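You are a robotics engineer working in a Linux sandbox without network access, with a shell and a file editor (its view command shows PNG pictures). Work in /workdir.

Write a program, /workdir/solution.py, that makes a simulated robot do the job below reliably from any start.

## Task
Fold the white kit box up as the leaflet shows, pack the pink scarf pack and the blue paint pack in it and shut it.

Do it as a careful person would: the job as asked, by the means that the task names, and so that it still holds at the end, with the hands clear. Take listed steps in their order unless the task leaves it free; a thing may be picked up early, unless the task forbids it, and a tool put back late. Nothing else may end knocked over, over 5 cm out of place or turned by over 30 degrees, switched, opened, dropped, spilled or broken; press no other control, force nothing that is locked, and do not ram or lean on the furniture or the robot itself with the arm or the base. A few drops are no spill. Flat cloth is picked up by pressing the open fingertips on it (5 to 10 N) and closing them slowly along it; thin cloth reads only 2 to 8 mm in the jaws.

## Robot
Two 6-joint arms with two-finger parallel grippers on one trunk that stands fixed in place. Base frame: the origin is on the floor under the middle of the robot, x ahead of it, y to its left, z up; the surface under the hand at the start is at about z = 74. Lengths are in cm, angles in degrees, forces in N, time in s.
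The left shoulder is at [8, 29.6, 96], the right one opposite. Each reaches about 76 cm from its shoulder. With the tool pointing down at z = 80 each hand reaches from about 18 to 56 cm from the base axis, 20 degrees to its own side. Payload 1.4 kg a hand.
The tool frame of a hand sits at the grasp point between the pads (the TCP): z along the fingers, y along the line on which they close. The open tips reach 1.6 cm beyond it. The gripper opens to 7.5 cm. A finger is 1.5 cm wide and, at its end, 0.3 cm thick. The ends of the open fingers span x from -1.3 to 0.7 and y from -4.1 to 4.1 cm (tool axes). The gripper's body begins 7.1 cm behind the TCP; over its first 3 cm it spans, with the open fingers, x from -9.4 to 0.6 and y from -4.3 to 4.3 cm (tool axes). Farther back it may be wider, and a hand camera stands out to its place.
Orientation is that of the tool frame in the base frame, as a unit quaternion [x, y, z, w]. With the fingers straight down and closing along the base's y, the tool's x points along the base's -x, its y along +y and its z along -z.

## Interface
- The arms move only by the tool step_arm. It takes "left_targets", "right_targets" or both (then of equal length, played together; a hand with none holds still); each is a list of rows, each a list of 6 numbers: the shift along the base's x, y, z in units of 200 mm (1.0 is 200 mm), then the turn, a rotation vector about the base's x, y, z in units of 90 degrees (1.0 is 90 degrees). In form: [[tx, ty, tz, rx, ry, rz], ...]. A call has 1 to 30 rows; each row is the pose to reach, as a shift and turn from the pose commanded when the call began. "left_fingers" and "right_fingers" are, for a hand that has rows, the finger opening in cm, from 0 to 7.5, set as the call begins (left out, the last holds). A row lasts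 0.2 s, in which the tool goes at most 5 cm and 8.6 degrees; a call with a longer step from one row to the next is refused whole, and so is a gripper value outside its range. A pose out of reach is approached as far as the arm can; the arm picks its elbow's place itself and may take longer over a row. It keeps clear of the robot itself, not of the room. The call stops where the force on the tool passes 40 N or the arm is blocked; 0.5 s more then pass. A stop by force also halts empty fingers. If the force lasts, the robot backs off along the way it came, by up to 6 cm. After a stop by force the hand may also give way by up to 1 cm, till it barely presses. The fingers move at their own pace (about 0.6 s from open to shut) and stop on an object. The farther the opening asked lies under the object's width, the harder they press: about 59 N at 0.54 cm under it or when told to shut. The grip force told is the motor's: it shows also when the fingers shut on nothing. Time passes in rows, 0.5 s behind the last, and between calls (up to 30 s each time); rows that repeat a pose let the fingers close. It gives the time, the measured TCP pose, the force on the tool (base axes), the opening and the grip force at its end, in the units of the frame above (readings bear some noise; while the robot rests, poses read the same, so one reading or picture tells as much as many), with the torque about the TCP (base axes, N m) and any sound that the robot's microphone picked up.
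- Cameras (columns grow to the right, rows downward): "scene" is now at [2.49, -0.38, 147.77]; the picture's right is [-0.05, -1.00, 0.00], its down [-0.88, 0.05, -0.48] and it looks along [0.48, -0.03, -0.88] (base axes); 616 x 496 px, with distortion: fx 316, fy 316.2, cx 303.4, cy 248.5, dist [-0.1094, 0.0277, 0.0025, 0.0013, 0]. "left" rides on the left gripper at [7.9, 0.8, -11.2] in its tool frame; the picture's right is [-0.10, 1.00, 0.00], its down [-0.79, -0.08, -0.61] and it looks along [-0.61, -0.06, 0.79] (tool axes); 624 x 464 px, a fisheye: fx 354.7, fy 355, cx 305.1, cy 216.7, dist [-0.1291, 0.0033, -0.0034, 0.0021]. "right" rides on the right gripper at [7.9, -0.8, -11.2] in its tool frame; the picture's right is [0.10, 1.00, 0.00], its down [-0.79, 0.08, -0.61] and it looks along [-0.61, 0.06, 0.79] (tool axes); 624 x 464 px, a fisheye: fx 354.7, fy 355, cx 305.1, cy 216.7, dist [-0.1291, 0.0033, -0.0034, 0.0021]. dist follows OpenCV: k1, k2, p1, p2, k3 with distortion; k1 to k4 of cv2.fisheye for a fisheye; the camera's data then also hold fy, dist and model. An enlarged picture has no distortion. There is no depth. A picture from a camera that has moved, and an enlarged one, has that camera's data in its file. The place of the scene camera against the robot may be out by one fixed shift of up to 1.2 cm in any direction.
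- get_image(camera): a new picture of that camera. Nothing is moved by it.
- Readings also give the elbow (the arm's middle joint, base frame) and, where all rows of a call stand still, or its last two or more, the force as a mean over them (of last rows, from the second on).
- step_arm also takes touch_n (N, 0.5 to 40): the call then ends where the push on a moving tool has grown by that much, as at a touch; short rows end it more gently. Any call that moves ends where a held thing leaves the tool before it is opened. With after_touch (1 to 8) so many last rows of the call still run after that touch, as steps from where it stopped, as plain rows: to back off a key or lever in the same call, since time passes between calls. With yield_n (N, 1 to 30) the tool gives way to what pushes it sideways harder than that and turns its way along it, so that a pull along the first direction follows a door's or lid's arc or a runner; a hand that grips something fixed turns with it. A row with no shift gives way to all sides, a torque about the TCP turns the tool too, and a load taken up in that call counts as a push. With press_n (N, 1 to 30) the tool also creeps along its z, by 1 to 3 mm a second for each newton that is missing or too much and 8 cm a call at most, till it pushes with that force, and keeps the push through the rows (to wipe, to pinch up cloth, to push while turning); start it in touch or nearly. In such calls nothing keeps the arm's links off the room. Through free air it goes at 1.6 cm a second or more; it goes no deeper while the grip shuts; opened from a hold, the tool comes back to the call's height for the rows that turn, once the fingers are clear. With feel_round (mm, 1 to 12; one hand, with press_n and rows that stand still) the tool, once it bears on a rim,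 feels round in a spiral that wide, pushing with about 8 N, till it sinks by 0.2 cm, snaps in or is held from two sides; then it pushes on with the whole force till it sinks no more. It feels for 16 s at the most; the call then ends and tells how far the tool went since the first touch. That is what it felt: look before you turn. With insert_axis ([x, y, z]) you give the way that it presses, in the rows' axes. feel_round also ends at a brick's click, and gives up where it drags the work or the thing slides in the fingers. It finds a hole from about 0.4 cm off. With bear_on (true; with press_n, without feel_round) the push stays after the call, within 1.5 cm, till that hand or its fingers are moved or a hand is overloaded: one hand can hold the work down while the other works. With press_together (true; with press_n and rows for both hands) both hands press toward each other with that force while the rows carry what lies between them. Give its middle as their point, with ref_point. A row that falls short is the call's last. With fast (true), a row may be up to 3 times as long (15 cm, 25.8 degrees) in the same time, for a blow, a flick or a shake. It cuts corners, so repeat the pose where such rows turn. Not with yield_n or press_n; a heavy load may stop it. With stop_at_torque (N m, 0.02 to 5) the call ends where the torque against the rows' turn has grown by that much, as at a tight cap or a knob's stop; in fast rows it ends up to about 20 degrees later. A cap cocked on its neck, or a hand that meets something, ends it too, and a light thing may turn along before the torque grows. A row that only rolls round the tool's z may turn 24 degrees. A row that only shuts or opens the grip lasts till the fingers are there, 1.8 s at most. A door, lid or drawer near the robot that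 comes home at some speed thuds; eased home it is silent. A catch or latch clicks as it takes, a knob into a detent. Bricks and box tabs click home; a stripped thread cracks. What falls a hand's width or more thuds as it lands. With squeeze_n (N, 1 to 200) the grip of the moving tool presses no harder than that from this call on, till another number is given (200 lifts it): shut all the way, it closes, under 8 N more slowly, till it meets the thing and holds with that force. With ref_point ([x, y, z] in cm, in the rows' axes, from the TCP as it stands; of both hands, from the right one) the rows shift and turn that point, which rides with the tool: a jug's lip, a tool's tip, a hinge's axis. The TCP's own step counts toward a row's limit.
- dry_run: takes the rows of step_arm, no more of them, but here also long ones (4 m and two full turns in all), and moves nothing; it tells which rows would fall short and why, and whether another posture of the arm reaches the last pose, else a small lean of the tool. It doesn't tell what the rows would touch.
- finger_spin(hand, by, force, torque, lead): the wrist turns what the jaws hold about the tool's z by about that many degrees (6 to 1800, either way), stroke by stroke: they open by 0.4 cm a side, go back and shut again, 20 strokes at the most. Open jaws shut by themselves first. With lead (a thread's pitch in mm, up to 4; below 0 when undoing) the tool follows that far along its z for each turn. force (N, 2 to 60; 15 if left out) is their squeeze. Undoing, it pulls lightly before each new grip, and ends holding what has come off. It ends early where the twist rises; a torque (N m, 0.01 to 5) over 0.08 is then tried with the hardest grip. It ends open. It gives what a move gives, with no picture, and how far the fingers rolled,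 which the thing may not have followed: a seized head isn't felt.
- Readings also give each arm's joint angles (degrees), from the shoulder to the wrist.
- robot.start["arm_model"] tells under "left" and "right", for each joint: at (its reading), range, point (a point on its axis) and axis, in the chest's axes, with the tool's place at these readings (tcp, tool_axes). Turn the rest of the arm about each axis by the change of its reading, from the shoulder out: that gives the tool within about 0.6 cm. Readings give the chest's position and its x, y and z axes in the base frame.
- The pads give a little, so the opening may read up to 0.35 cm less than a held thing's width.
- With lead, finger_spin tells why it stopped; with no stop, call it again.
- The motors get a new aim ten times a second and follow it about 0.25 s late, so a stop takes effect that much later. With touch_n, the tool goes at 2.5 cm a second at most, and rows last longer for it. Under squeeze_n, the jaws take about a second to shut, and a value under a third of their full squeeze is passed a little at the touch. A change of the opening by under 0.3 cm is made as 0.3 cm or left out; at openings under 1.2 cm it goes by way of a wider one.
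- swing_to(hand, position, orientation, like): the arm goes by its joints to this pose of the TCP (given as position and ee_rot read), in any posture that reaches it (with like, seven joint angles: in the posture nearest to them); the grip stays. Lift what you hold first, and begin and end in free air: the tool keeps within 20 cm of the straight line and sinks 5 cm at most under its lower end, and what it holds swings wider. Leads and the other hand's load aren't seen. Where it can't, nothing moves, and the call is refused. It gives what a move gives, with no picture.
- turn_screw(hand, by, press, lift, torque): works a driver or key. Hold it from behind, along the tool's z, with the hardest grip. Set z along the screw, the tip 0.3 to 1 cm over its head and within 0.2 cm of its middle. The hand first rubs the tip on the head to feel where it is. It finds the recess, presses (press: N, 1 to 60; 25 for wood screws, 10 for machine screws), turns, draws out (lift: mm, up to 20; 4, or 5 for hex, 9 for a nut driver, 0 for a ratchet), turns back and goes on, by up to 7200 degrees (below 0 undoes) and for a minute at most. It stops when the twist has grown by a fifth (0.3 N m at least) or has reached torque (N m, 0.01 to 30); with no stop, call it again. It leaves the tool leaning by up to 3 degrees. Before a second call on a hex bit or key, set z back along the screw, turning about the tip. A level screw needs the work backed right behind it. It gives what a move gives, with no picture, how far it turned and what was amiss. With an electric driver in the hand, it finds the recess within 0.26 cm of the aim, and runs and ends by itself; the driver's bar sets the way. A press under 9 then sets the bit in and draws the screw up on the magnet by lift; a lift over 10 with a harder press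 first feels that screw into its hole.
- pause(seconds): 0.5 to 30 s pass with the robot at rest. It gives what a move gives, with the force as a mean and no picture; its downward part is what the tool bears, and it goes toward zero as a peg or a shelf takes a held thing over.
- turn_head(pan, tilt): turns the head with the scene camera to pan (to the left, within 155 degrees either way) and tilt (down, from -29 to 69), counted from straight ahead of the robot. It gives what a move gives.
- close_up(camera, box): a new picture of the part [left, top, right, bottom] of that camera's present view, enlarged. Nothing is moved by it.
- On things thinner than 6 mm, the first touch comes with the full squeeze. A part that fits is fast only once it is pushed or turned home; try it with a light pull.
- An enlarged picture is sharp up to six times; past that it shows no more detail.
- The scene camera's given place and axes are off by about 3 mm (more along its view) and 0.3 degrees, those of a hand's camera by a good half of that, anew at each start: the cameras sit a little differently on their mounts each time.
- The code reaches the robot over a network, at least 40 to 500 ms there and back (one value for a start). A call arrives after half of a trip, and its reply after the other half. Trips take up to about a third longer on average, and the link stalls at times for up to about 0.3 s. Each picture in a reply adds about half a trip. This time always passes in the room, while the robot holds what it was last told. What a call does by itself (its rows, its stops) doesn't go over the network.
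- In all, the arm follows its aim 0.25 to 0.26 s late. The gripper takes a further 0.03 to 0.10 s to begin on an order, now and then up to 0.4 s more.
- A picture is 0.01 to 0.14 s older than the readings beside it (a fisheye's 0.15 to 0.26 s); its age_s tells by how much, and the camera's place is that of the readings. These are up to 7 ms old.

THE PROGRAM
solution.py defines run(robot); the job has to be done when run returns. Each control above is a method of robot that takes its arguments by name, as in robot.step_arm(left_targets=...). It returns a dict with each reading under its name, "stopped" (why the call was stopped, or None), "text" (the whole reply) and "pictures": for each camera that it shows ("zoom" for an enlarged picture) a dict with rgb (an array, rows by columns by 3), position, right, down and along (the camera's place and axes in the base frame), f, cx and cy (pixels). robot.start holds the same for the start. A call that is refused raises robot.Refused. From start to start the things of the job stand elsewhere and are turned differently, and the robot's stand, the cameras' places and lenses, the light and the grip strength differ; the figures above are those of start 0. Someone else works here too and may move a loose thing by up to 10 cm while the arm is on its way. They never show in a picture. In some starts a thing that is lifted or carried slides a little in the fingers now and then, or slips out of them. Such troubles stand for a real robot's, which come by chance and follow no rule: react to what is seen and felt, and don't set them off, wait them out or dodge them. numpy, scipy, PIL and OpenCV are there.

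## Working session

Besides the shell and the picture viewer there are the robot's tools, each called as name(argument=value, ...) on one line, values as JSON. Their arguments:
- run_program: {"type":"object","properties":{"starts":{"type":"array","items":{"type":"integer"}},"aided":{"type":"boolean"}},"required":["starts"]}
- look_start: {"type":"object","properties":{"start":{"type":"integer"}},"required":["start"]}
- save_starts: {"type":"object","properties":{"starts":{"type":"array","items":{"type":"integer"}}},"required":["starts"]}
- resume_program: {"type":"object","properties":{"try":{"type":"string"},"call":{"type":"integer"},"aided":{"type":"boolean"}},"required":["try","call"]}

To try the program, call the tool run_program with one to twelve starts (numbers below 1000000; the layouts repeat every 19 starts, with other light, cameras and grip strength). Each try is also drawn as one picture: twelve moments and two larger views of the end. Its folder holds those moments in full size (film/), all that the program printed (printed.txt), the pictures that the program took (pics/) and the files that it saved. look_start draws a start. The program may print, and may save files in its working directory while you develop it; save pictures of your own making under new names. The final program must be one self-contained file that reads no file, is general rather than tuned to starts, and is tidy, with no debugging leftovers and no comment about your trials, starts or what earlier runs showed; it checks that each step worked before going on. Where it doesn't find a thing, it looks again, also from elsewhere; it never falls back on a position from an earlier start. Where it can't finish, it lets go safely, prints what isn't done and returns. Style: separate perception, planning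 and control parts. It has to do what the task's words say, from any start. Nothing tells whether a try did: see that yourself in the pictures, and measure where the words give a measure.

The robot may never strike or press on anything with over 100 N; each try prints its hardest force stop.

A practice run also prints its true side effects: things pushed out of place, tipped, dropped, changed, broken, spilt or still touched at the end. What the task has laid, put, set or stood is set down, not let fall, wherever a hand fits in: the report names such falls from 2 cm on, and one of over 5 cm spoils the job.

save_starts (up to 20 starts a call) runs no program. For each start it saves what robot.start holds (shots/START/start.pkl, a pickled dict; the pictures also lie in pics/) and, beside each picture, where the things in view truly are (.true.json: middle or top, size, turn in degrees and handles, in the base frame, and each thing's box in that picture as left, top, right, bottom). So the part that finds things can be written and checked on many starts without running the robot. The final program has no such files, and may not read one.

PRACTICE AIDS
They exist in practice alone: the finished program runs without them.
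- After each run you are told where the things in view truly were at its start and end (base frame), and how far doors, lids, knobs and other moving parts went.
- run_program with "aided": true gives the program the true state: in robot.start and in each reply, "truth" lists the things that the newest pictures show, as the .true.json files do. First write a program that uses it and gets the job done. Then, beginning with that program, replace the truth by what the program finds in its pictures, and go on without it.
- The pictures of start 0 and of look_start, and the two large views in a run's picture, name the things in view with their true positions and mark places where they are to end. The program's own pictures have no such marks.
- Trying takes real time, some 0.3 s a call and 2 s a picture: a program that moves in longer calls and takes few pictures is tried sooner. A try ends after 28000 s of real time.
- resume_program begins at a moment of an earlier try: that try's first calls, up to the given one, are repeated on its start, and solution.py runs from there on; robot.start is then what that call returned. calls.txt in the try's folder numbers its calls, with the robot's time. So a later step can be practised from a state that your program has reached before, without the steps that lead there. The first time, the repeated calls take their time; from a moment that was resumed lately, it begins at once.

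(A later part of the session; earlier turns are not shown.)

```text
truly, at the start (base frame, cm): white kit box middle [29.9, -9.0, 74.1], turned 126.0 degrees; pink scarf pack middle [54.0, -4.5, 75.0], turned -121.0 degrees; white kit box inside top [29.8, -9.1, 74.3], turned 126.0 degrees; blue paint pack middle [65.8, 5.1, 74.9], turned -11.0 degrees; white kit box left side middle [36.5, -18.1, 74.1], turned to -0.0 degrees (shut 90.0, open 0.0); white kit box left back ear middle [27.9, -24.4, 74.1], turned to 0.0 degrees (shut 90.0, open 0.0); white kit box left front ear middle [45.2, -11.7, 74.1], turned to -0.0 degrees (shut 90.0, open 0.0); white kit box back wall middle [21.2, -15.4, 74.1], turned to -0.0 degrees (shut 90.0, open 0.0); white kit box front wall middle [38.6, -2.7, 74.1], turned to -0.0 degrees (shut 90.0, open 0.0); white kit box wall top middle [40.9, -1.0, 74.1], turned to -0.0 degrees (shut 90.0, open 0.0); white kit box inner wall middle [43.2, 0.7, 74.1], turned to -0.0 degrees (shut 90.0, open 0.0); kit box leaflet middle [53.7, -37.6, 87.3], turned -139.0 degrees; white kit box left lid wing middle [18.8, -29.8, 74.1], turned to 0.0 degrees (shut 90.0, open 0.0); white kit box right side middle [23.3, 0.0, 74.1], turned to -0.0 degrees (shut 90.0, open 0.0); white kit box lid middle [13.0, -21.4, 74.1], turned to 0.0 degrees (shut 90.0, open 0.0); white kit box right back ear middle [14.7, -6.3, 74.1], turned to 0.0 degrees (shut 90.0, open 0.0)
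truly, at the end (base frame, cm): white kit box middle [42.8, 0.4, 74.1], turned 162.0 degrees; pink scarf pack middle [39.4, 0.7, 75.3], turned 74.0 degrees; white kit box inside top [42.7, 0.2, 74.3], turned 162.0 degrees; blue paint pack middle [46.6, -1.9, 75.2], turned -109.0 degrees; kit box leaflet middle [53.7, -37.6, 87.3], turned -139.0 degrees; white kit box right front ear middle [39.7, 9.6, 76.7], turned to 89.6 degrees (shut 90.0, open 0.0); white kit box wall top middle [45.2, 7.8, 79.3], turned to 83.5 degrees (shut 90.0, open 0.0); white kit box back wall middle [40.2, -7.5, 76.7], turned to 87.7 degrees (shut 90.0, open 0.0); white kit box front wall middle [45.3, 8.2, 76.7], turned to 89.5 degrees (shut 90.0, open 0.0); white kit box right back ear middle [34.8, -5.3, 76.7], turned to 89.6 degrees (shut 90.0, open 0.0); white kit box left back ear middle [45.9, -8.9, 76.7], turned to 89.7 degrees (shut 90.0, open 0.0); white kit box inner wall middle [45.1, 7.5, 76.8], turned to 95.6 degrees (shut 90.0, open 0.0); white kit box lid flap middle [44.9, 7.0, 76.5], turned to 85.0 degrees (shut 90.0, open 0.0); white kit box right side middle [34.5, 3.0, 76.7], turned to 89.7 degrees (shut 90.0, open 0.0); white kit box right lid wing middle [34.9, 2.4, 76.9], turned to 91.7 degrees (shut 90.0, open 0.0); white kit box lid middle [42.6, -0.3, 78.9], turned to 94.8 degrees (shut 90.0, open 0.0)
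truly, parts that move: white kit box left side turns from 90 (shut) to 0 (open) degrees: -0 at the start, -0 to 145.4 on the way, 89.7 at the end; white kit box left back ear turns from 90 (shut) to 0 (open) degrees: 0 at the start, -25.4 to 149.6 on the way, 89.7 at the end; white kit box left front ear turns from 90 (shut) to 0 (open) degrees: -0 at the start, -25.4 to 149.2 on the way, 89.6 at the end; white kit box back wall turns from 90 (shut) to 0 (open) degrees: -0 at the start, -0.5 to 90.5 on the way, 87.7 at the end; white kit box front wall turns from 90 (shut) to 0 (open) degrees: -0 at the start, -8.1 to 90.5 on the way, 89.5 at the end; white kit box wall top turns from 90 (shut) to 0 (open) degrees: -0 at the start, -0.4 to 98.3 on the way, 83.5 at the end; white kit box inner wall turns from 90 (shut) to 0 (open) degrees: -0 at the start, -0.4 to 108.3 on the way, 95.6 at the end; white kit box left lid wing turns from 90 (shut) to 0 (open) degrees: 0 at the start, 0 to 152.2 on the way, 90.2 at the end
lift the wall top: stopped in row 4 (right hand): the arm was blocked (hand on something outside); the commanded pose is now the measured one; looking again
The box is folded, packed and shut.

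start 409: the program ran to its end; ended at 1388 s after 701 calls; force stops 0; side effects: none; picture: runs/128_start409/film.png
truly, at the start (base frame, cm): white kit box middle [31.9, -9.0, 74.1], turned 132.0 degrees; pink scarf pack middle [59.5, -1.1, 75.0], turned -75.0 degrees; white kit box inside top [31.8, -9.1, 74.3], turned 132.0 degrees; blue paint pack middle [67.4, 8.6, 74.9], turned 153.0 degrees; white kit box right front ear middle [32.4, 6.5, 74.1], turned to -0.0 degrees (shut 90.0, open 0.0); white kit box back wall middle [23.9, -16.2, 74.1], turned to -0.0 degrees (shut 90.0, open 0.0); white kit box right back ear middle [16.5, -7.8, 74.1], turned to 0.0 degrees (shut 90.0, open 0.0); white kit box right side middle [24.4, -0.7, 74.1], turned to -0.0 degrees (shut 90.0, open 0.0); white kit box wall top middle [42.0, 0.1, 74.1], turned to -0.0 degrees (shut 90.0, open 0.0); white kit box inner wall middle [44.1, 2.0, 74.1], turned to -0.0 degrees (shut 90.0, open 0.0); white kit box front wall middle [39.9, -1.8, 74.1], turned to -0.0 degrees (shut 90.0, open 0.0); white kit box lid middle [16.4, -23.0, 74.1], turned to 0.0 degrees (shut 90.0, open 0.0); white kit box left back ear middle [31.5, -24.5, 74.1], turned to 0.0 degrees (shut 90.0, open 0.0); white kit box left side middle [39.4, -17.3, 74.1], turned to 0.0 degrees (shut 90.0, open 0.0); white kit box right lid wing middle [9.3, -15.7, 74.1], turned to 0.0 degrees (shut 90.0, open 0.0); white kit box left lid wing middle [22.9, -30.8, 74.1], turned to 0.0 degrees (shut 90.0, open 0.0)
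truly, at the end (base frame, cm): white kit box middle [41.0, -0.7, 74.1], turned 157.0 degrees; pink scarf pack middle [38.1, 0.3, 75.3], turned -109.0 degrees; white kit box inside top [41.0, -0.9, 74.3], turned 157.0 degrees; blue paint pack middle [44.7, -2.4, 75.2], turned 68.0 degrees; kit box leaflet middle [50.6, -39.6, 87.3], turned -141.0 degrees; white kit box right front ear middle [38.7, 8.7, 76.7], turned to 89.6 degrees (shut 90.0, open 0.0); white kit box back wall middle [37.8, -8.4, 76.7], turned to 87.6 degrees (shut 90.0, open 0.0); white kit box left back ear middle [43.4, -10.2, 76.7], turned to 89.5 degrees (shut 90.0, open 0.0); white kit box right back ear middle [32.6, -5.7, 76.7], turned to 89.5 degrees (shut 90.0, open 0.0); white kit box wall top middle [44.0, 6.5, 79.2], turned to 92.0 degrees (shut 90.0, open 0.0); white kit box front wall middle [44.2, 6.8, 76.7], turned to 89.4 degrees (shut 90.0, open 0.0); white kit box inner wall middle [43.9, 6.2, 76.7], turned to 87.2 degrees (shut 90.0, open 0.0); white kit box lid flap middle [43.7, 5.8, 76.7], turned to 85.9 degrees (shut 90.0, open 0.0); white kit box right side middle [33.0, 2.6, 76.7], turned to 89.7 degrees (shut 90.0, open 0.0); white kit box right lid wing middle [33.3, 2.0, 77.1], turned to 91.5 degrees (shut 90.0, open 0.0); white kit box lid middle [40.7, -1.4, 79.0], turned to 93.9 degrees (shut 90.0, open 0.0)
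truly, parts that move: white kit box right front ear turns from 90 (shut) to 0 (open) degrees: -0 at the start, -27.5 to 149.2 on the way, 89.6 at the end; white kit box back wall turns from 90 (shut) to 0 (open) degrees: -0 at the start, -2.4 to 90.5 on the way, 87.6 at the end; white kit box right back ear turns from 90 (shut) to 0 (open) degrees: 0 at the start, -27.4 to 149.4 on the way, 89.5 at the end; white kit box right side turns from 90 (shut) to 0 (open) degrees: -0 at the start, -0 to 146.1 on the way, 89.7 at the end; white kit box wall top turns from 90 (shut) to 0 (open) degrees: -0 at the start, -0.2 to 98.2 on the way, 92 at the end; white kit box inner wall turns from 90 (shut) to 0 (open) degrees: -0 at the start, -0 to 107.9 on the way, 87.2 at the end; white kit box front wall turns from 90 (shut) to 0 (open) degrees: -0 at the start, -12.1 to 90.5 on the way, 89.4 at the end; white kit box lid turns from 90 (shut) to 0 (open) degrees: 0 at the start, -1.8 to 94.7 on the way, 93.9 at the end
The box is folded, packed and shut.
```

```bash
cd /workdir; ls runs/128_start402 runs/128_start402/film; ls runs/128_start402/pics | tail -30; cat /tmp/sh.py
```

```text
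runs/128_start402:
calls.txt
film
film.png
pics
printed.txt
solution.py

runs/128_start402/film:
00_0s.png
01_95s.png
02_206s.png
03_417s.png
04_574s.png
05_763s.png
06_810s.png
07_835s.png
08_864s.png
09_952s.png
10_1051s.png
11_1214s.png
617_scene.json
617_scene.png
619_zoom.json
619_zoom.png
632_zoom.json
632_zoom.png
633_scene.json
633_scene.png
635_zoom.json
635_zoom.png
647_zoom.json
647_zoom.png
648_scene.json
648_scene.png
650_zoom.json
650_zoom.png
669_zoom.json
669_zoom.png
670_scene.json
670_scene.png
672_zoom.json
672_zoom.png
688_zoom.json
688_zoom.png
689_scene.json
689_scene.png
691_zoom.json
691_zoom.png
721_zoom.json
721_zoom.png
import sys, cv2, numpy as np
run=sys.argv[1]; names=sys.argv[2:]
ims=[]
for n in names:
    import glob
    f=glob.glob(f'/workdir/runs/{run}/pics/{n}_*.png')[0]
    im=cv2.imread(f); im=cv2.resize(im,(500,403)); cv2.putText(im,n,(5,25),0,.8,(0,0,255),2); ims.append(im)
while len(ims)%3: ims.append(np.zeros_like(ims[0]))
cv2.imwrite('/tmp/m.png',np.vstack([np.hstack(ims[i:i+3]) for i in range(0,len(ims),3)]))
```

View /workdir/runs/128_start402/film.png

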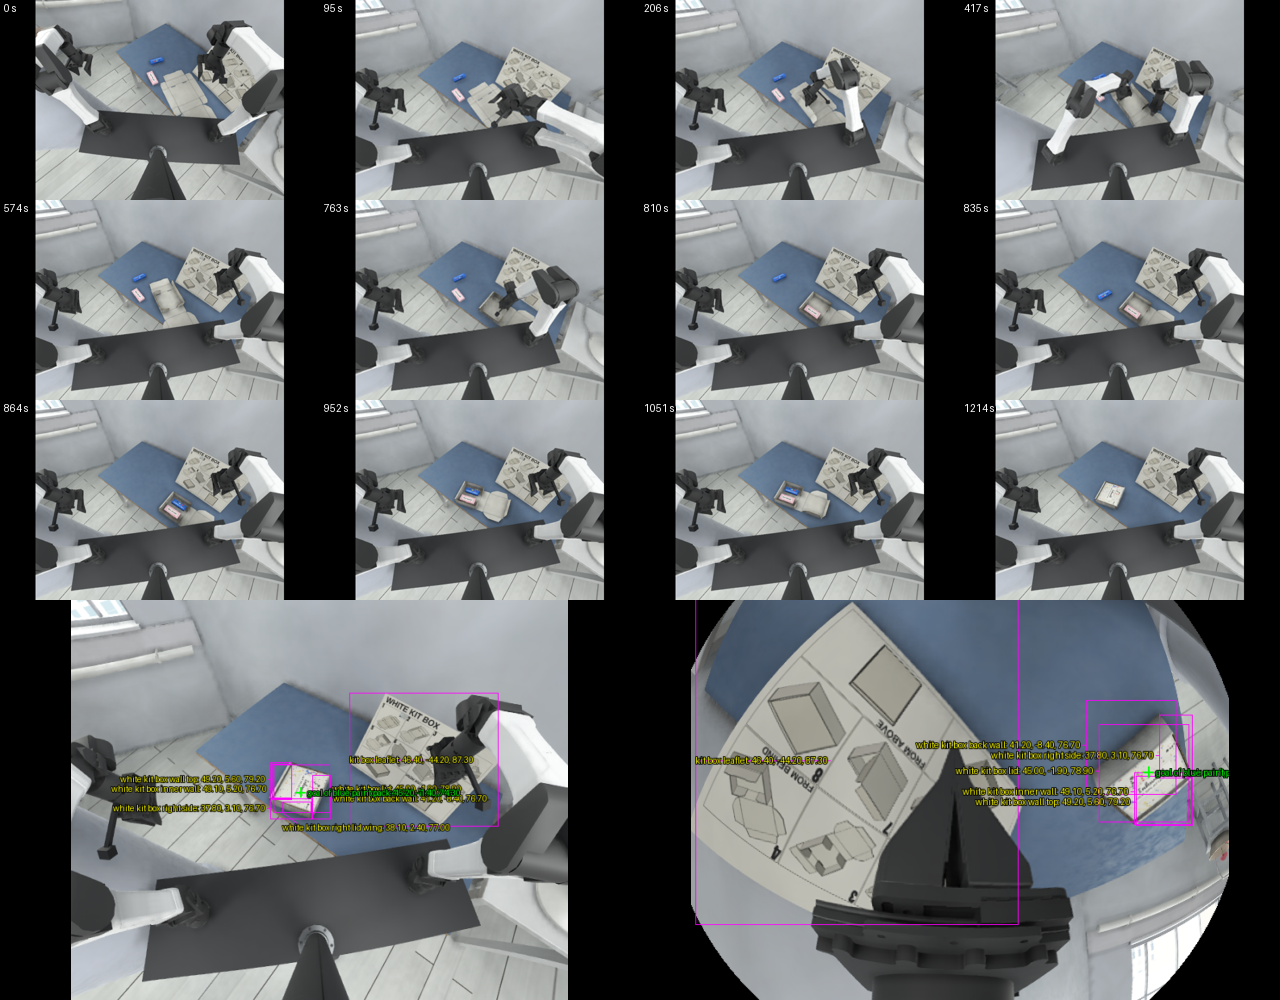

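```bash
cd /workdir; cat > /tmp/ends.py <<'E'
import sys, glob, cv2, numpy as np, os
runs=sys.argv[1:]
rows=[]
for r in runs:
    fs=sorted(glob.glob(f'/workdir/runs/{r}/pics/*_zoom.png'), key=lambda f:int(os.path.basename(f).split('_')[0]))
    ims=[cv2.imread(f) for f in fs]
    def pinkblue(im):
        h=cv2.cvtColor(im,cv2.COLOR_BGR2HSV).astype(int)
        pk=((h[...,0]>155)|(h[...,0]<5))&(h[...,1]>40)&(h[...,2]>110)
        return pk.mean()
    k=[i for i,im in enumerate(ims) if pinkblue(im)>0.004]
    i=k[-1] if k else -3
    pair=[]
    for j in (i,-1):
        im=cv2.resize(ims[j],(330,266)); cv2.putText(im,r[-3:]+':'+os.path.basename(fs[j])[:4],(5,22),0,.7,(0,0,255),2); pair.append(im)
    rows.append(np.hstack(pair))
while len(rows)%2: rows.append(np.zeros_like(rows[0]))
cv2.imwrite('/tmp/m.png',np.vstack([np.hstack(rows[i:i+2]) for i in range(0,len(rows),2)]))
E
python3 /tmp/ends.py 128_start40{0,1,2,3,4,5,6,7,8,9}; grep -n -i "stop" runs/128_start406/calls.txt | head -20
```

```text
(no output)
```

View /tmp/m.png

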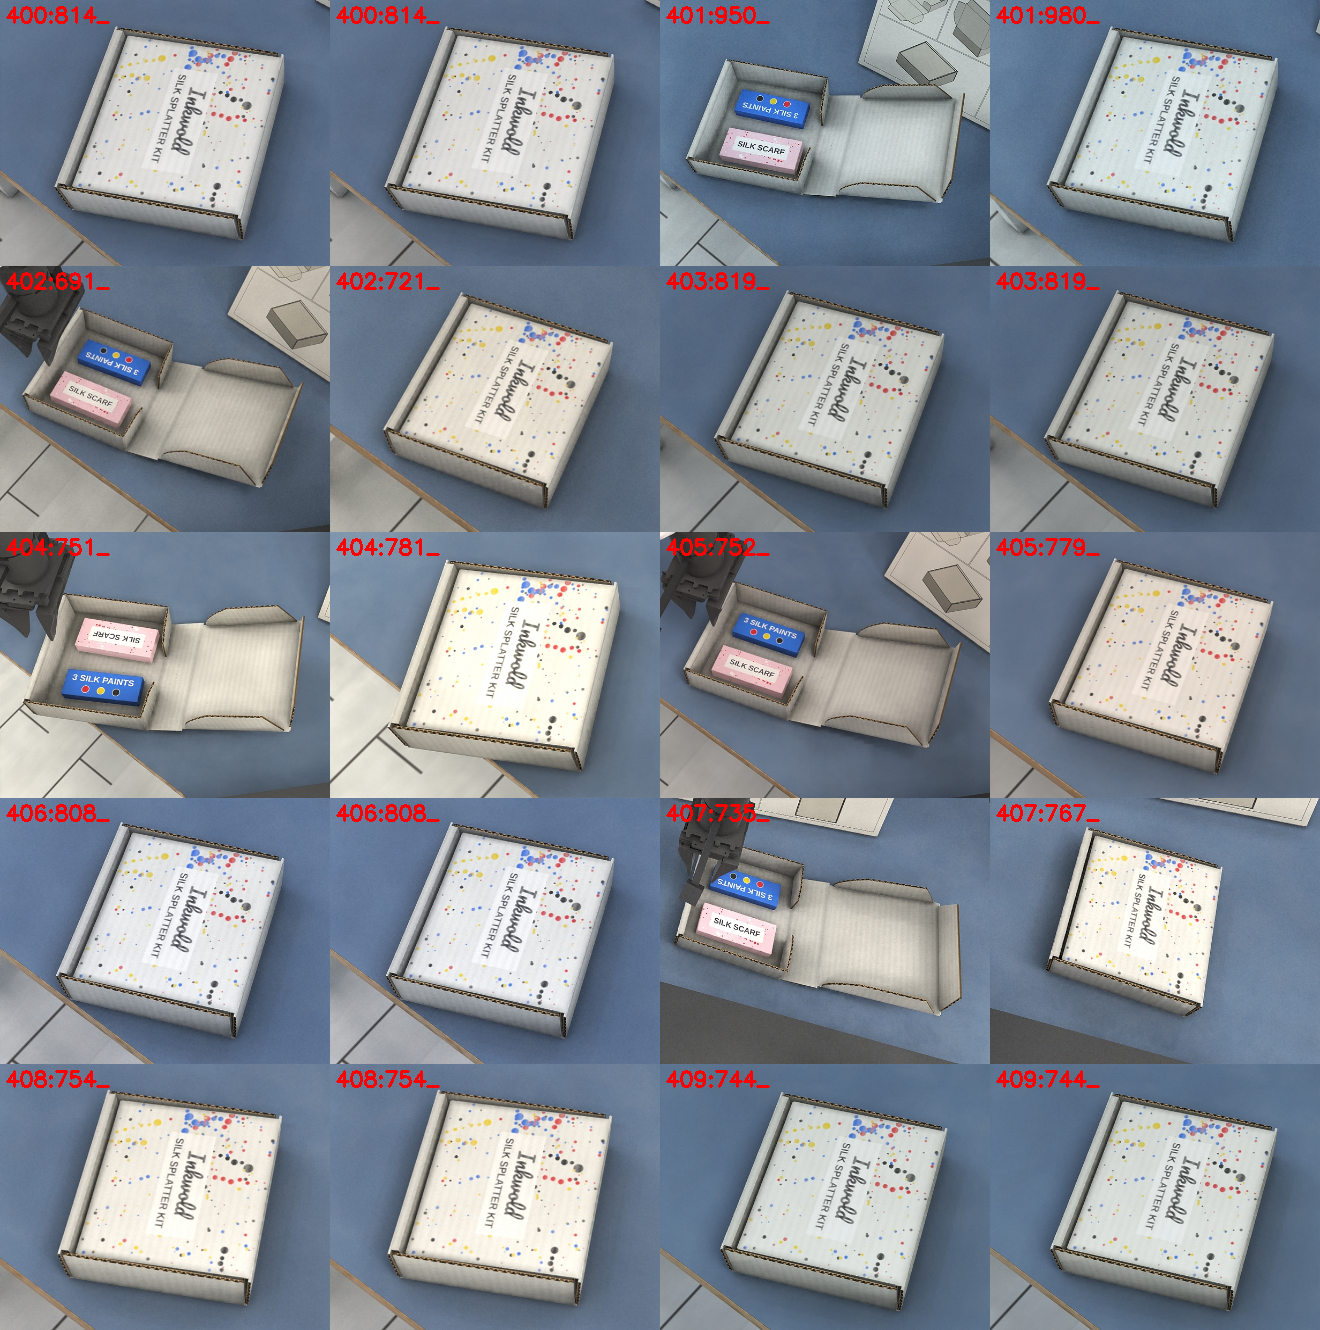

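```bash
cd /workdir; for s in 403 406; do ls runs/128_start$s/pics/*zoom.png | sort -V | tail -3; done; python3 - <<'E'
import glob,cv2,numpy as np,os
rows=[]
for s in (403,406):
    fs=sorted(glob.glob(f'/workdir/runs/128_start{s}/pics/*_zoom.png'), key=lambda f:int(os.path.basename(f).split('_')[0]))
    rows.append(np.hstack([cv2.resize(cv2.imread(f),(440,354)) for f in fs[-3:]]))
cv2.imwrite('/tmp/m.png',np.vstack(rows))
E
head -5 runs/128_start406/calls.txt | cut -c1-200; grep -n -i -E "force|limit" runs/128_start406/calls.txt | head | cut -c1-250
```

```text
runs/128_start403/pics/789_zoom.png
runs/128_start403/pics/792_zoom.png
runs/128_start403/pics/819_zoom.png
runs/128_start406/pics/775_zoom.png
runs/128_start406/pics/778_zoom.png
runs/128_start406/pics/808_zoom.png
1 1.8 s step_arm
2 3.8 s step_arm
3 4.9 s turn_head
4 5.0 s get_image
5 8.0 s close_up
```

View /tmp/m.png

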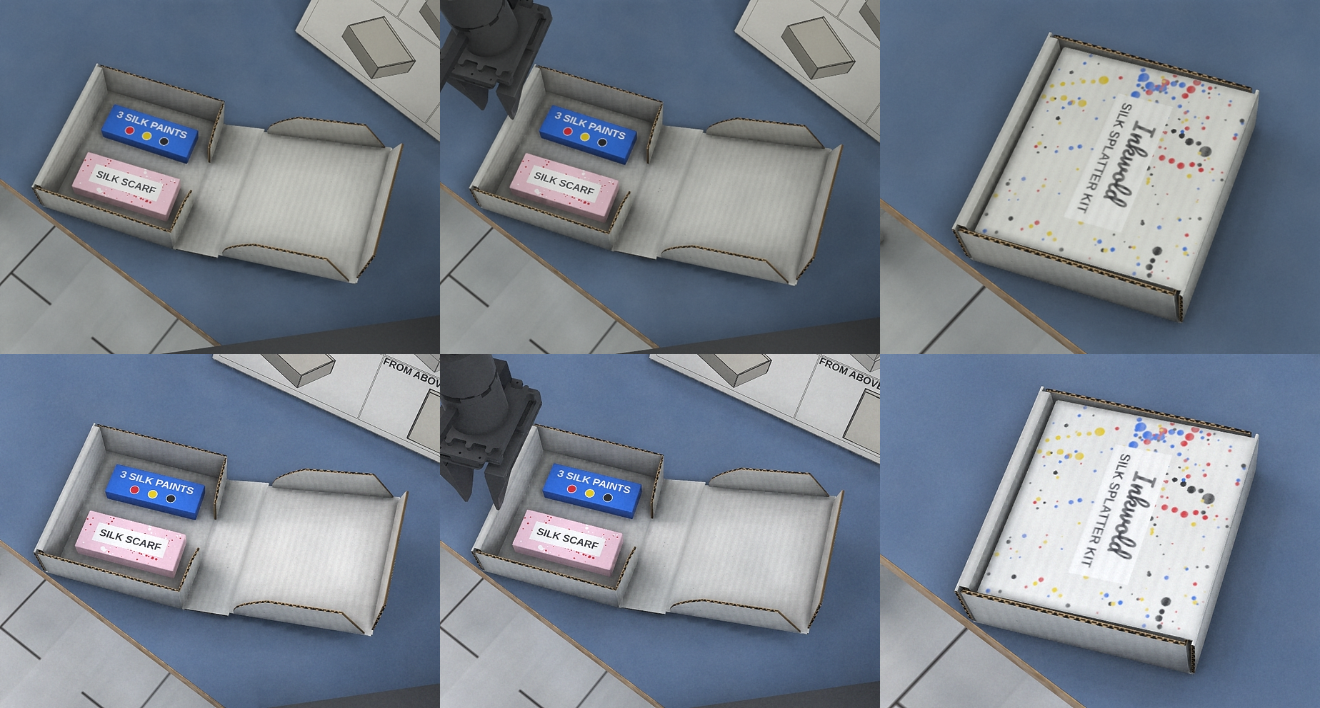

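run_program(starts=[410,411,412,413,414,415,416,417,418,423])

```text
start 410: the program ran to its end; ended at 1593 s after 745 calls; force stops 0; side effects: none; picture: runs/129_start410/film.png
truly, at the start (base frame, cm): white kit box middle [34.6, -14.5, 74.1], turned 130.0 degrees; pink scarf pack middle [57.3, 13.0, 75.0], turned 72.0 degrees; white kit box inside top [34.4, -14.7, 74.3], turned 130.0 degrees; blue paint pack middle [62.9, -2.5, 74.9], turned -33.0 degrees; white kit box back wall middle [26.3, -21.4, 74.1], turned to -0.0 degrees (shut 90.0, open 0.0); white kit box left side middle [41.7, -23.2, 74.1], turned to 0.0 degrees (shut 90.0, open 0.0); white kit box left back ear middle [33.5, -30.0, 74.1], turned to 0.0 degrees (shut 90.0, open 0.0); kit box leaflet middle [45.9, -38.6, 87.3], turned -142.0 degrees; white kit box front wall middle [42.8, -7.7, 74.1], turned to -0.0 degrees (shut 90.0, open 0.0); white kit box right side middle [27.4, -5.9, 74.1], turned to 0.0 degrees (shut 90.0, open 0.0); white kit box right back ear middle [19.2, -12.8, 74.1], turned to 0.0 degrees (shut 90.0, open 0.0); white kit box lid middle [18.5, -27.9, 74.1], turned to 0.0 degrees (shut 90.0, open 0.0); white kit box left front ear middle [50.0, -16.3, 74.1], turned to -0.0 degrees (shut 90.0, open 0.0); white kit box left lid wing middle [24.7, -35.9, 74.1], turned to 0.0 degrees (shut 90.0, open 0.0); white kit box wall top middle [45.0, -5.8, 74.1], turned to -0.0 degrees (shut 90.0, open 0.0); white kit box inner wall middle [47.2, -4.0, 74.1], turned to -0.0 degrees (shut 90.0, open 0.0)
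truly, at the end (base frame, cm): white kit box middle [44.8, 4.5, 74.1], turned 158.0 degrees; blue paint pack middle [41.3, 6.0, 75.2], turned 66.0 degrees; kit box leaflet middle [46.9, -39.4, 87.3], turned -140.0 degrees; white kit box right front ear middle [42.4, 14.0, 76.7], turned to 89.6 degrees (shut 90.0, open 0.0); white kit box wall top middle [47.7, 11.8, 79.3], turned to 88.6 degrees (shut 90.0, open 0.0); white kit box right side middle [36.7, 7.8, 76.7], turned to 89.7 degrees (shut 90.0, open 0.0); white kit box right lid wing middle [37.1, 7.2, 77.0], turned to 91.8 degrees (shut 90.0, open 0.0); white kit box front wall middle [47.9, 12.1, 76.7], turned to 89.4 degrees (shut 90.0, open 0.0); white kit box inner wall middle [47.6, 11.5, 76.8], turned to 90.6 degrees (shut 90.0, open 0.0); white kit box lid flap middle [47.4, 11.0, 76.5], turned to 85.1 degrees (shut 90.0, open 0.0); white kit box back wall middle [41.7, -3.1, 76.7], turned to 87.7 degrees (shut 90.0, open 0.0); white kit box lid middle [44.5, 3.9, 78.9], turned to 94.6 degrees (shut 90.0, open 0.0); white kit box right back ear middle [36.4, -0.5, 76.7], turned to 89.5 degrees (shut 90.0, open 0.0)
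truly, parts that move: white kit box back wall turns from 90 (shut) to 0 (open) degrees: -0 at the start, -6.9 to 90.5 on the way, 87.7 at the end; white kit box left side turns from 90 (shut) to 0 (open) degrees: 0 at the start, 0 to 145.8 on the way, 89.7 at the end; white kit box left back ear turns from 90 (shut) to 0 (open) degrees: 0 at the start, -26.6 to 149.2 on the way, 89.5 at the end; white kit box front wall turns from 90 (shut) to 0 (open) degrees: -0 at the start, -6 to 90.5 on the way, 89.4 at the end; white kit box right side turns from 90 (shut) to 0 (open) degrees: 0 at the start, 0 to 147.3 on the way, 89.7 at the end; white kit box right back ear turns from 90 (shut) to 0 (open) degrees: 0 at the start, -29.7 to 148.4 on the way, 89.5 at the end; white kit box lid turns from 90 (shut) to 0 (open) degrees: 0 at the start, -1.1 to 94.7 on the way, 94.6 at the end; white kit box left front ear turns from 90 (shut) to 0 (open) degrees: -0 at the start, -26.6 to 149.3 on the way, 89.6 at the end
The box is folded, packed and shut.

start 411: the program ran to its end; ended at 1230 s after 694 calls; force stops 0; side effects: none; picture: runs/129_start411/film.png
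truly, at the start (base frame, cm): white kit box middle [34.9, -14.7, 74.1], turned 145.0 degrees; pink scarf pack middle [44.5, 11.6, 75.0], turned -174.0 degrees; white kit box inside top [34.8, -14.8, 74.3], turned 145.0 degrees; blue paint pack middle [68.9, 2.8, 74.9], turned -53.0 degrees; white kit box left side middle [44.1, -21.1, 74.1], turned to 0.0 degrees (shut 90.0, open 0.0); white kit box back wall middle [28.7, -23.4, 74.1], turned to -0.0 degrees (shut 90.0, open 0.0); white kit box front wall middle [41.1, -5.9, 74.1], turned to -0.0 degrees (shut 90.0, open 0.0); white kit box right side middle [25.8, -8.2, 74.1], turned to 0.0 degrees (shut 90.0, open 0.0); white kit box left back ear middle [37.9, -29.8, 74.1], turned to 0.0 degrees (shut 90.0, open 0.0); white kit box wall top middle [42.8, -3.5, 74.1], turned to -0.0 degrees (shut 90.0, open 0.0); white kit box left front ear middle [50.3, -12.3, 74.1], turned to -0.0 degrees (shut 90.0, open 0.0); white kit box right back ear middle [19.6, -16.9, 74.1], turned to 0.0 degrees (shut 90.0, open 0.0); white kit box inner wall middle [44.4, -1.2, 74.1], turned to -0.0 degrees (shut 90.0, open 0.0); white kit box right front ear middle [32.0, 0.6, 74.1], turned to -0.0 degrees (shut 90.0, open 0.0); kit box leaflet middle [58.4, -31.4, 87.3], turned -129.0 degrees; white kit box lid middle [22.8, -31.7, 74.1], turned to 0.0 degrees (shut 90.0, open 0.0)
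truly, at the end (base frame, cm): white kit box middle [44.1, 2.9, 74.1], turned 157.0 degrees; blue paint pack middle [47.6, 1.0, 75.2], turned -113.0 degrees; kit box leaflet middle [58.4, -31.4, 87.3], turned -129.0 degrees; white kit box right front ear middle [41.8, 12.3, 76.7], turned to 89.6 degrees (shut 90.0, open 0.0); white kit box wall top middle [47.1, 10.1, 79.3], turned to 86.8 degrees (shut 90.0, open 0.0); white kit box right side middle [36.1, 6.2, 76.7], turned to 90.1 degrees (shut 90.0, open 0.0); white kit box right lid wing middle [36.4, 5.6, 76.9], turned to 91.2 degrees (shut 90.0, open 0.0); white kit box front wall middle [47.2, 10.4, 76.7], turned to 89.4 degrees (shut 90.0, open 0.0); white kit box inner wall middle [47.0, 9.8, 76.8], turned to 92.3 degrees (shut 90.0, open 0.0); white kit box lid flap middle [46.8, 9.3, 76.5], turned to 85.0 degrees (shut 90.0, open 0.0); white kit box back wall middle [40.9, -4.8, 76.7], turned to 87.7 degrees (shut 90.0, open 0.0); white kit box right back ear middle [35.7, -2.1, 76.7], turned to 89.5 degrees (shut 90.0, open 0.0); white kit box lid middle [43.8, 2.2, 78.9], turned to 94.8 degrees (shut 90.0, open 0.0)
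truly, parts that move: white kit box left side turns from 90 (shut) to 0 (open) degrees: 0 at the start, 0 to 143.3 on the way, 89.7 at the end; white kit box back wall turns from 90 (shut) to 0 (open) degrees: -0 at the start, -13 to 90.5 on the way, 87.7 at the end; white kit box front wall turns from 90 (shut) to 0 (open) degrees: -0 at the start, -5.8 to 90.6 on the way, 89.4 at the end; white kit box right side turns from 90 (shut) to 0 (open) degrees: 0 at the start, 0 to 146 on the way, 90.1 at the end; white kit box left back ear turns from 90 (shut) to 0 (open) degrees: 0 at the start, -19.8 to 148.8 on the way, 89.6 at the end; white kit box wall top turns from 90 (shut) to 0 (open) degrees: -0 at the start, -0.3 to 98.1 on the way, 86.8 at the end; white kit box left front ear turns from 90 (shut) to 0 (open) degrees: -0 at the start, -19.9 to 149.3 on the way, 89.6 at the end; white kit box right back ear turns from 90 (shut) to 0 (open) degrees: 0 at the start, -27.2 to 149 on the way, 89.5 at the end
The box is folded, packed and shut.

start 412: the program ran to its end; ended at 1412 s after 718 calls; force stops 1, the hardest at 40 N; side effects: none; picture: runs/129_start412/film.png
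truly, at the start (base frame, cm): white kit box middle [43.2, -8.0, 74.1], turned 135.0 degrees; pink scarf pack middle [57.3, 15.2, 75.0], turned 109.0 degrees; white kit box inside top [43.1, -8.1, 74.3], turned 135.0 degrees; blue paint pack middle [69.4, 18.1, 74.9], turned 127.0 degrees; white kit box left lid wing middle [35.5, -30.3, 74.1], turned to 0.0 degrees (shut 90.0, open 0.0); desk fan plug middle [28.8, -82.6, 88.0], turned -135.0 degrees; white kit box lid flap middle [21.6, -29.8, 74.1], turned to 0.0 degrees (shut 90.0, open 0.0); white kit box lid middle [28.5, -22.9, 74.1], turned to 0.0 degrees (shut 90.0, open 0.0); white kit box left back ear middle [43.7, -23.5, 74.1], turned to 0.0 degrees (shut 90.0, open 0.0); kit box leaflet middle [61.2, -26.5, 87.3], turned -134.0 degrees; white kit box back wall middle [35.6, -15.6, 74.1], turned to -0.0 degrees (shut 90.0, open 0.0); white kit box right lid wing middle [21.0, -16.0, 74.1], turned to 0.0 degrees (shut 90.0, open 0.0); white kit box left side middle [51.2, -15.9, 74.1], turned to 0.0 degrees (shut 90.0, open 0.0)
truly, at the end (base frame, cm): white kit box middle [42.7, 0.0, 74.1], turned 156.0 degrees; pink scarf pack middle [39.2, 1.0, 75.3], turned 67.0 degrees; white kit box inside top [42.7, -0.2, 74.3], turned 156.0 degrees; blue paint pack middle [46.2, -1.5, 75.2], turned 68.0 degrees; white kit box right front ear middle [40.7, 9.5, 76.7], turned to 89.6 degrees (shut 90.0, open 0.0); kit box leaflet middle [61.2, -26.5, 87.3], turned -134.0 degrees; white kit box back wall middle [39.4, -7.6, 76.7], turned to 87.7 degrees (shut 90.0, open 0.0); white kit box left back ear middle [44.9, -9.6, 76.7], turned to 89.5 degrees (shut 90.0, open 0.0); white kit box right back ear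 middle [34.3, -4.8, 76.7], turned to 89.5 degrees (shut 90.0, open 0.0); white kit box wall top middle [45.9, 7.2, 79.3], turned to 83.7 degrees (shut 90.0, open 0.0); white kit box right side middle [34.8, 3.5, 76.7], turned to 89.7 degrees (shut 90.0, open 0.0); white kit box right lid wing middle [35.1, 2.9, 77.0], turned to 91.8 degrees (shut 90.0, open 0.0); white kit box front wall middle [46.1, 7.5, 76.7], turned to 89.5 degrees (shut 90.0, open 0.0); white kit box inner wall middle [45.8, 6.8, 76.8], turned to 95.5 degrees (shut 90.0, open 0.0); white kit box lid flap middle [45.6, 6.4, 76.5], turned to 85.2 degrees (shut 90.0, open 0.0); white kit box lid middle [42.5, -0.7, 78.9], turned to 94.6 degrees (shut 90.0, open 0.0)
truly, parts that move: white kit box left lid wing turns from 90 (shut) to 0 (open) degrees: 0 at the start, 0 to 152.2 on the way, 90.2 at the end; white kit box lid flap turns from 90 (shut) to 0 (open) degrees: 0 at the start, 0 to 120.2 on the way, 85.2 at the end; white kit box lid turns from 90 (shut) to 0 (open) degrees: 0 at the start, -1.4 to 94.8 on the way, 94.6 at the end; white kit box left back ear turns from 90 (shut) to 0 (open) degrees: 0 at the start, -22.3 to 149.5 on the way, 89.5 at the end; white kit box back wall turns from 90 (shut) to 0 (open) degrees: -0 at the start, -6.2 to 90.5 on the way, 87.7 at the end; white kit box right lid wing turns from 90 (shut) to 0 (open) degrees: 0 at the start, 0 to 154.9 on the way, 91.8 at the end; white kit box left side turns from 90 (shut) to 0 (open) degrees: 0 at the start, 0 to 144.2 on the way, 89.7 at the end; white kit box right front ear turns from 90 (shut) to 0 (open) degrees: -0 at the start, -22.9 to 148.8 on the way, 89.6 at the end
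fold the left wing up: the right fingers read 0.00 cm; looking again
The box is folded, packed and shut.

start 413: the program ran to its end; ended at 1516 s after 708 calls; force stops 1, the hardest at 40 N; side effects: none; picture: runs/129_start413/film.png
truly, at the start (base frame, cm): white kit box middle [33.3, -6.2, 74.1], turned 134.0 degrees; pink scarf pack middle [64.7, 3.0, 75.0], turned -89.0 degrees; white kit box inside top [33.2, -6.3, 74.3], turned 134.0 degrees; blue paint pack middle [49.1, 15.5, 74.9], turned -66.0 degrees; white kit box back wall middle [25.6, -13.6, 74.1], turned to -0.0 degrees (shut 90.0, open 0.0); white kit box right back ear middle [17.8, -5.6, 74.1], turned to 0.0 degrees (shut 90.0, open 0.0); white kit box right side middle [25.5, 1.9, 74.1], turned to -0.0 degrees (shut 90.0, open 0.0); white kit box lid middle [18.3, -20.7, 74.1], turned to 0.0 degrees (shut 90.0, open 0.0); white kit box left back ear middle [33.4, -21.6, 74.1], turned to 0.0 degrees (shut 90.0, open 0.0); white kit box right lid wing middle [10.9, -13.7, 74.1], turned to 0.0 degrees (shut 90.0, open 0.0); white kit box left side middle [41.1, -14.2, 74.1], turned to 0.0 degrees (shut 90.0, open 0.0); white kit box left lid wing middle [25.1, -28.3, 74.1], turned to 0.0 degrees (shut 90.0, open 0.0); white kit box front wall middle [41.0, 1.3, 74.1], turned to -0.0 degrees (shut 90.0, open 0.0); white kit box right front ear middle [33.2, 9.4, 74.1], turned to -0.0 degrees (shut 90.0, open 0.0); white kit box wall top middle [43.0, 3.3, 74.1], turned to -0.0 degrees (shut 90.0, open 0.0); white kit box lid flap middle [11.3, -27.5, 74.1], turned to 0.0 degrees (shut 90.0, open 0.0)
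truly, at the end (base frame, cm): white kit box middle [44.0, 3.7, 74.1], turned 155.0 degrees; pink scarf pack middle [40.7, 4.7, 75.3], turned -118.0 degrees; blue paint pack middle [47.3, 1.9, 75.2], turned -115.0 degrees; kit box leaflet middle [52.7, -37.1, 87.3], turned -143.0 degrees; white kit box right front ear middle [42.2, 13.3, 76.7], turned to 89.6 degrees (shut 90.0, open 0.0); white kit box right side middle [36.2, 7.4, 76.7], turned to 89.7 degrees (shut 90.0, open 0.0); white kit box wall top middle [47.4, 10.8, 79.3], turned to 84.7 degrees (shut 90.0, open 0.0); white kit box right lid wing middle [36.4, 6.8, 76.9], turned to 91.2 degrees (shut 90.0, open 0.0); white kit box front wall middle [47.5, 11.1, 76.7], turned to 89.5 degrees (shut 90.0, open 0.0); white kit box inner wall middle [47.2, 10.5, 76.8], turned to 94.5 degrees (shut 90.0, open 0.0); white kit box lid flap middle [47.0, 10.1, 76.5], turned to 85.0 degrees (shut 90.0, open 0.0); white kit box back wall middle [40.5, -3.7, 76.7], turned to 87.7 degrees (shut 90.0, open 0.0); white kit box left back ear middle [45.9, -5.9, 76.7], turned to 89.6 degrees (shut 90.0, open 0.0); white kit box lid middle [43.7, 3.1, 78.9], turned to 94.8 degrees (shut 90.0, open 0.0); white kit box right back ear middle [35.4, -0.9, 76.7], turned to 89.6 degrees (shut 90.0, open 0.0)
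truly, parts that move: white kit box back wall turns from 90 (shut) to 0 (open) degrees: -0 at the start, -9.4 to 90.5 on the way, 87.7 at the end; white kit box right back ear turns from 90 (shut) to 0 (open) degrees: 0 at the start, -24.6 to 149.5 on the way, 89.6 at the end; white kit box right side turns from 90 (shut) to 0 (open) degrees: -0 at the start, -0 to 145.1 on the way, 89.7 at the end; white kit box lid turns from 90 (shut) to 0 (open) degrees: 0 at the start, -0.9 to 94.8 on the way, 94.8 at the end; white kit box left back ear turns from 90 (shut) to 0 (open) degrees: 0 at the start, -24.8 to 146.8 on the way, 89.6 at the end; white kit box right lid wing turns from 90 (shut) to 0 (open) degrees: 0 at the start, 0 to 153.9 on the way, 91.2 at the end; white kit box left side turns from 90 (shut) to 0 (open) degrees: 0 at the start, 0 to 145.1 on the way, 89.7 at the end; white kit box left lid wing turns from 90 (shut) to 0 (open) degrees: 0 at the start, 0 to 153.6 on the way, 91.1 at the end
lift the wall top: stopped in row 4 (right hand): the arm was blocked (hand on something outside); the commanded pose is now the measured one; looking again
The box is folded, packed and shut.

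start 414: the program ran to its end; ended at 1363 s after 775 calls; force stops 0; side effects: none; picture: runs/129_start414/film.png
truly, at the start (base frame, cm): white kit box middle [33.1, -10.5, 74.1], turned 149.0 degrees; pink scarf pack middle [52.5, 17.9, 75.0], turned -120.0 degrees; white kit box inside top [33.0, -10.7, 74.3], turned 149.0 degrees; blue paint pack middle [62.3, 0.6, 74.9], turned 29.0 degrees; white kit box back wall middle [27.6, -19.7, 74.1], turned to -0.0 degrees (shut 90.0, open 0.0); white kit box left back ear middle [37.2, -25.4, 74.1], turned to 0.0 degrees (shut 90.0, open 0.0); white kit box left side middle [42.8, -16.3, 74.1], turned to 0.0 degrees (shut 90.0, open 0.0); white kit box lid middle [22.4, -28.5, 74.1], turned to 0.0 degrees (shut 90.0, open 0.0); white kit box left lid wing middle [30.9, -34.0, 74.1], turned to 0.0 degrees (shut 90.0, open 0.0); white kit box right back ear middle [18.0, -13.9, 74.1], turned to 0.0 degrees (shut 90.0, open 0.0); white kit box front wall middle [38.7, -1.3, 74.1], turned to -0.0 degrees (shut 90.0, open 0.0); white kit box right side middle [23.5, -4.8, 74.1], turned to 0.0 degrees (shut 90.0, open 0.0); white kit box left front ear middle [48.3, -7.1, 74.1], turned to -0.0 degrees (shut 90.0, open 0.0); white kit box wall top middle [40.1, 1.1, 74.1], turned to -0.0 degrees (shut 90.0, open 0.0); kit box leaflet middle [58.8, -29.3, 87.3], turned -128.0 degrees; white kit box right lid wing middle [13.5, -23.5, 74.1], turned to 0.0 degrees (shut 90.0, open 0.0)
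truly, at the end (base frame, cm): white kit box middle [40.0, -1.8, 74.1], turned 164.0 degrees; white kit box inside top [40.0, -1.9, 74.3], turned 164.0 degrees; blue paint pack middle [43.8, -3.1, 75.2], turned -105.0 degrees; kit box leaflet middle [58.8, -29.3, 87.3], turned -128.0 degrees; white kit box back wall middle [37.8, -9.7, 76.7], turned to 87.6 degrees (shut 90.0, open 0.0); white kit box right back ear middle [32.3, -7.7, 76.7], turned to 89.5 degrees (shut 90.0, open 0.0); white kit box right front ear middle [36.6, 7.3, 76.7], turned to 89.6 degrees (shut 90.0, open 0.0); white kit box wall top middle [42.1, 5.8, 79.2], turned to 91.0 degrees (shut 90.0, open 0.0); white kit box front wall middle [42.2, 6.1, 76.7], turned to 89.4 degrees (shut 90.0, open 0.0); white kit box inner wall middle [42.0, 5.4, 76.7], turned to 88.2 degrees (shut 90.0, open 0.0); white kit box lid middle [39.8, -2.4, 79.1], turned to 93.2 degrees (shut 90.0, open 0.0); white kit box lid flap middle [41.9, 5.0, 76.9], turned to 86.5 degrees (shut 90.0, open 0.0); white kit box right lid wing middle [32.1, 0.1, 77.2], turned to 92.3 degrees (shut 90.0, open 0.0); white kit box right side middle [31.7, 0.6, 76.7], turned to 90.2 degrees (shut 90.0, open 0.0); white kit box left lid wing middle [47.7, -4.4, 77.2], turned to 92.7 degrees (shut 90.0, open 0.0); white kit box left side middle [48.3, -4.1, 76.7], turned to 89.7 degrees (shut 90.0, open 0.0)
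truly, parts that move: white kit box back wall turns from 90 (shut) to 0 (open) degrees: -0 at the start, -4.9 to 89.5 on the way, 87.6 at the end; white kit box left back ear turns from 90 (shut) to 0 (open) degrees: 0 at the start, -25.3 to 149 on the way, 89.4 at the end; white kit box left side turns from 90 (shut) to 0 (open) degrees: 0 at the start, 0 to 145.3 on the way, 89.7 at the end; white kit box lid turns from 90 (shut) to 0 (open) degrees: 0 at the start, -1.3 to 93.8 on the way, 93.2 at the end; white kit box left lid wing turns from 90 (shut) to 0 (open) degrees: 0 at the start, 0 to 156.5 on the way, 92.7 at the end; white kit box right back ear turns from 90 (shut) to 0 (open) degrees: 0 at the start, -20.3 to 148.3 on the way, 89.5 at the end; white kit box front wall turns from 90 (shut) to 0 (open) degrees: -0 at the start, -9.2 to 90.5 on the way, 89.4 at the end; white kit box right side turns from 90 (shut) to 0 (open) degrees: 0 at the start, 0 to 143.1 on the way, 90.2 at the end
fold the right side up: the right fingers read 0.00 cm; looking again
fold the left wing up: the right fingers read 0.00 cm; looking again
The box is folded, packed and shut.

start 415: the program ran to its end; ended at 1407 s after 728 calls; force stops 0; side effects: none; picture: runs/129_start415/film.png
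truly, at the start (base frame, cm): white kit box middle [40.0, -0.3, 74.1], turned 141.0 degrees; pink scarf pack middle [65.1, -1.8, 75.0], turned 87.0 degrees; white kit box inside top [39.9, -0.4, 74.3], turned 141.0 degrees; blue paint pack middle [65.9, 16.3, 74.9], turned -165.0 degrees; white kit box right front ear middle [38.0, 15.1, 74.1], turned to -0.0 degrees (shut 90.0, open 0.0); white kit box right side middle [31.2, 6.7, 74.1], turned to 0.0 degrees (shut 90.0, open 0.0); kit box leaflet middle [49.1, -30.0, 87.3], turned -132.0 degrees; white kit box right back ear middle [24.6, -1.6, 74.1], turned to 0.0 degrees (shut 90.0, open 0.0); white kit box lid flap middle [20.8, -24.2, 74.1], turned to 0.0 degrees (shut 90.0, open 0.0); white kit box front wall middle [46.7, 8.1, 74.1], turned to -0.0 degrees (shut 90.0, open 0.0); white kit box left lid wing middle [34.6, -23.2, 74.1], turned to 0.0 degrees (shut 90.0, open 0.0); white kit box wall top middle [48.5, 10.3, 74.1], turned to -0.0 degrees (shut 90.0, open 0.0); white kit box inner wall middle [50.3, 12.5, 74.1], turned to -0.0 degrees (shut 90.0, open 0.0); desk fan plug middle [25.3, -79.0, 88.0], turned -135.0 degrees; white kit box back wall middle [33.3, -8.7, 74.1], turned to -0.0 degrees (shut 90.0, open 0.0); white kit box lid middle [26.9, -16.6, 74.1], turned to 0.0 degrees (shut 90.0, open 0.0)
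truly, at the end (base frame, cm): white kit box middle [42.6, 11.4, 74.1], turned 158.0 degrees; pink scarf pack middle [39.3, 12.2, 75.3], turned 72.0 degrees; white kit box inside top [42.6, 11.3, 74.3], turned 158.0 degrees; blue paint pack middle [46.4, 9.7, 75.2], turned 69.0 degrees; kit box leaflet middle [49.1, -30.0, 87.3], turned -132.0 degrees; white kit box wall top middle [45.6, 18.7, 79.3], turned to 84.8 degrees (shut 90.0, open 0.0); white kit box right side middle [34.6, 14.7, 76.7], turned to 90.2 degrees (shut 90.0, open 0.0); white kit box right lid wing middle [34.9, 14.1, 76.9], turned to 90.9 degrees (shut 90.0, open 0.0); white kit box front wall middle [45.7, 19.0, 76.7], turned to 89.5 degrees (shut 90.0, open 0.0); white kit box inner wall middle [45.5, 18.3, 76.8], turned to 94.4 degrees (shut 90.0, open 0.0); white kit box lid flap middle [45.3, 17.9, 76.5], turned to 85.0 degrees (shut 90.0, open 0.0); white kit box lid middle [42.4, 10.8, 78.9], turned to 94.8 degrees (shut 90.0, open 0.0); white kit box right back ear middle [34.3, 6.3, 76.7], turned to 89.5 degrees (shut 90.0, open 0.0); white kit box back wall middle [39.5, 3.8, 76.7], turned to 87.7 degrees (shut 90.0, open 0.0); white kit box left lid wing middle [50.0, 7.9, 76.9], turned to 90.7 degrees (shut 90.0, open 0.0); white kit box left side middle [50.7, 8.2, 76.7], turned to 89.7 degrees (shut 90.0, open 0.0)
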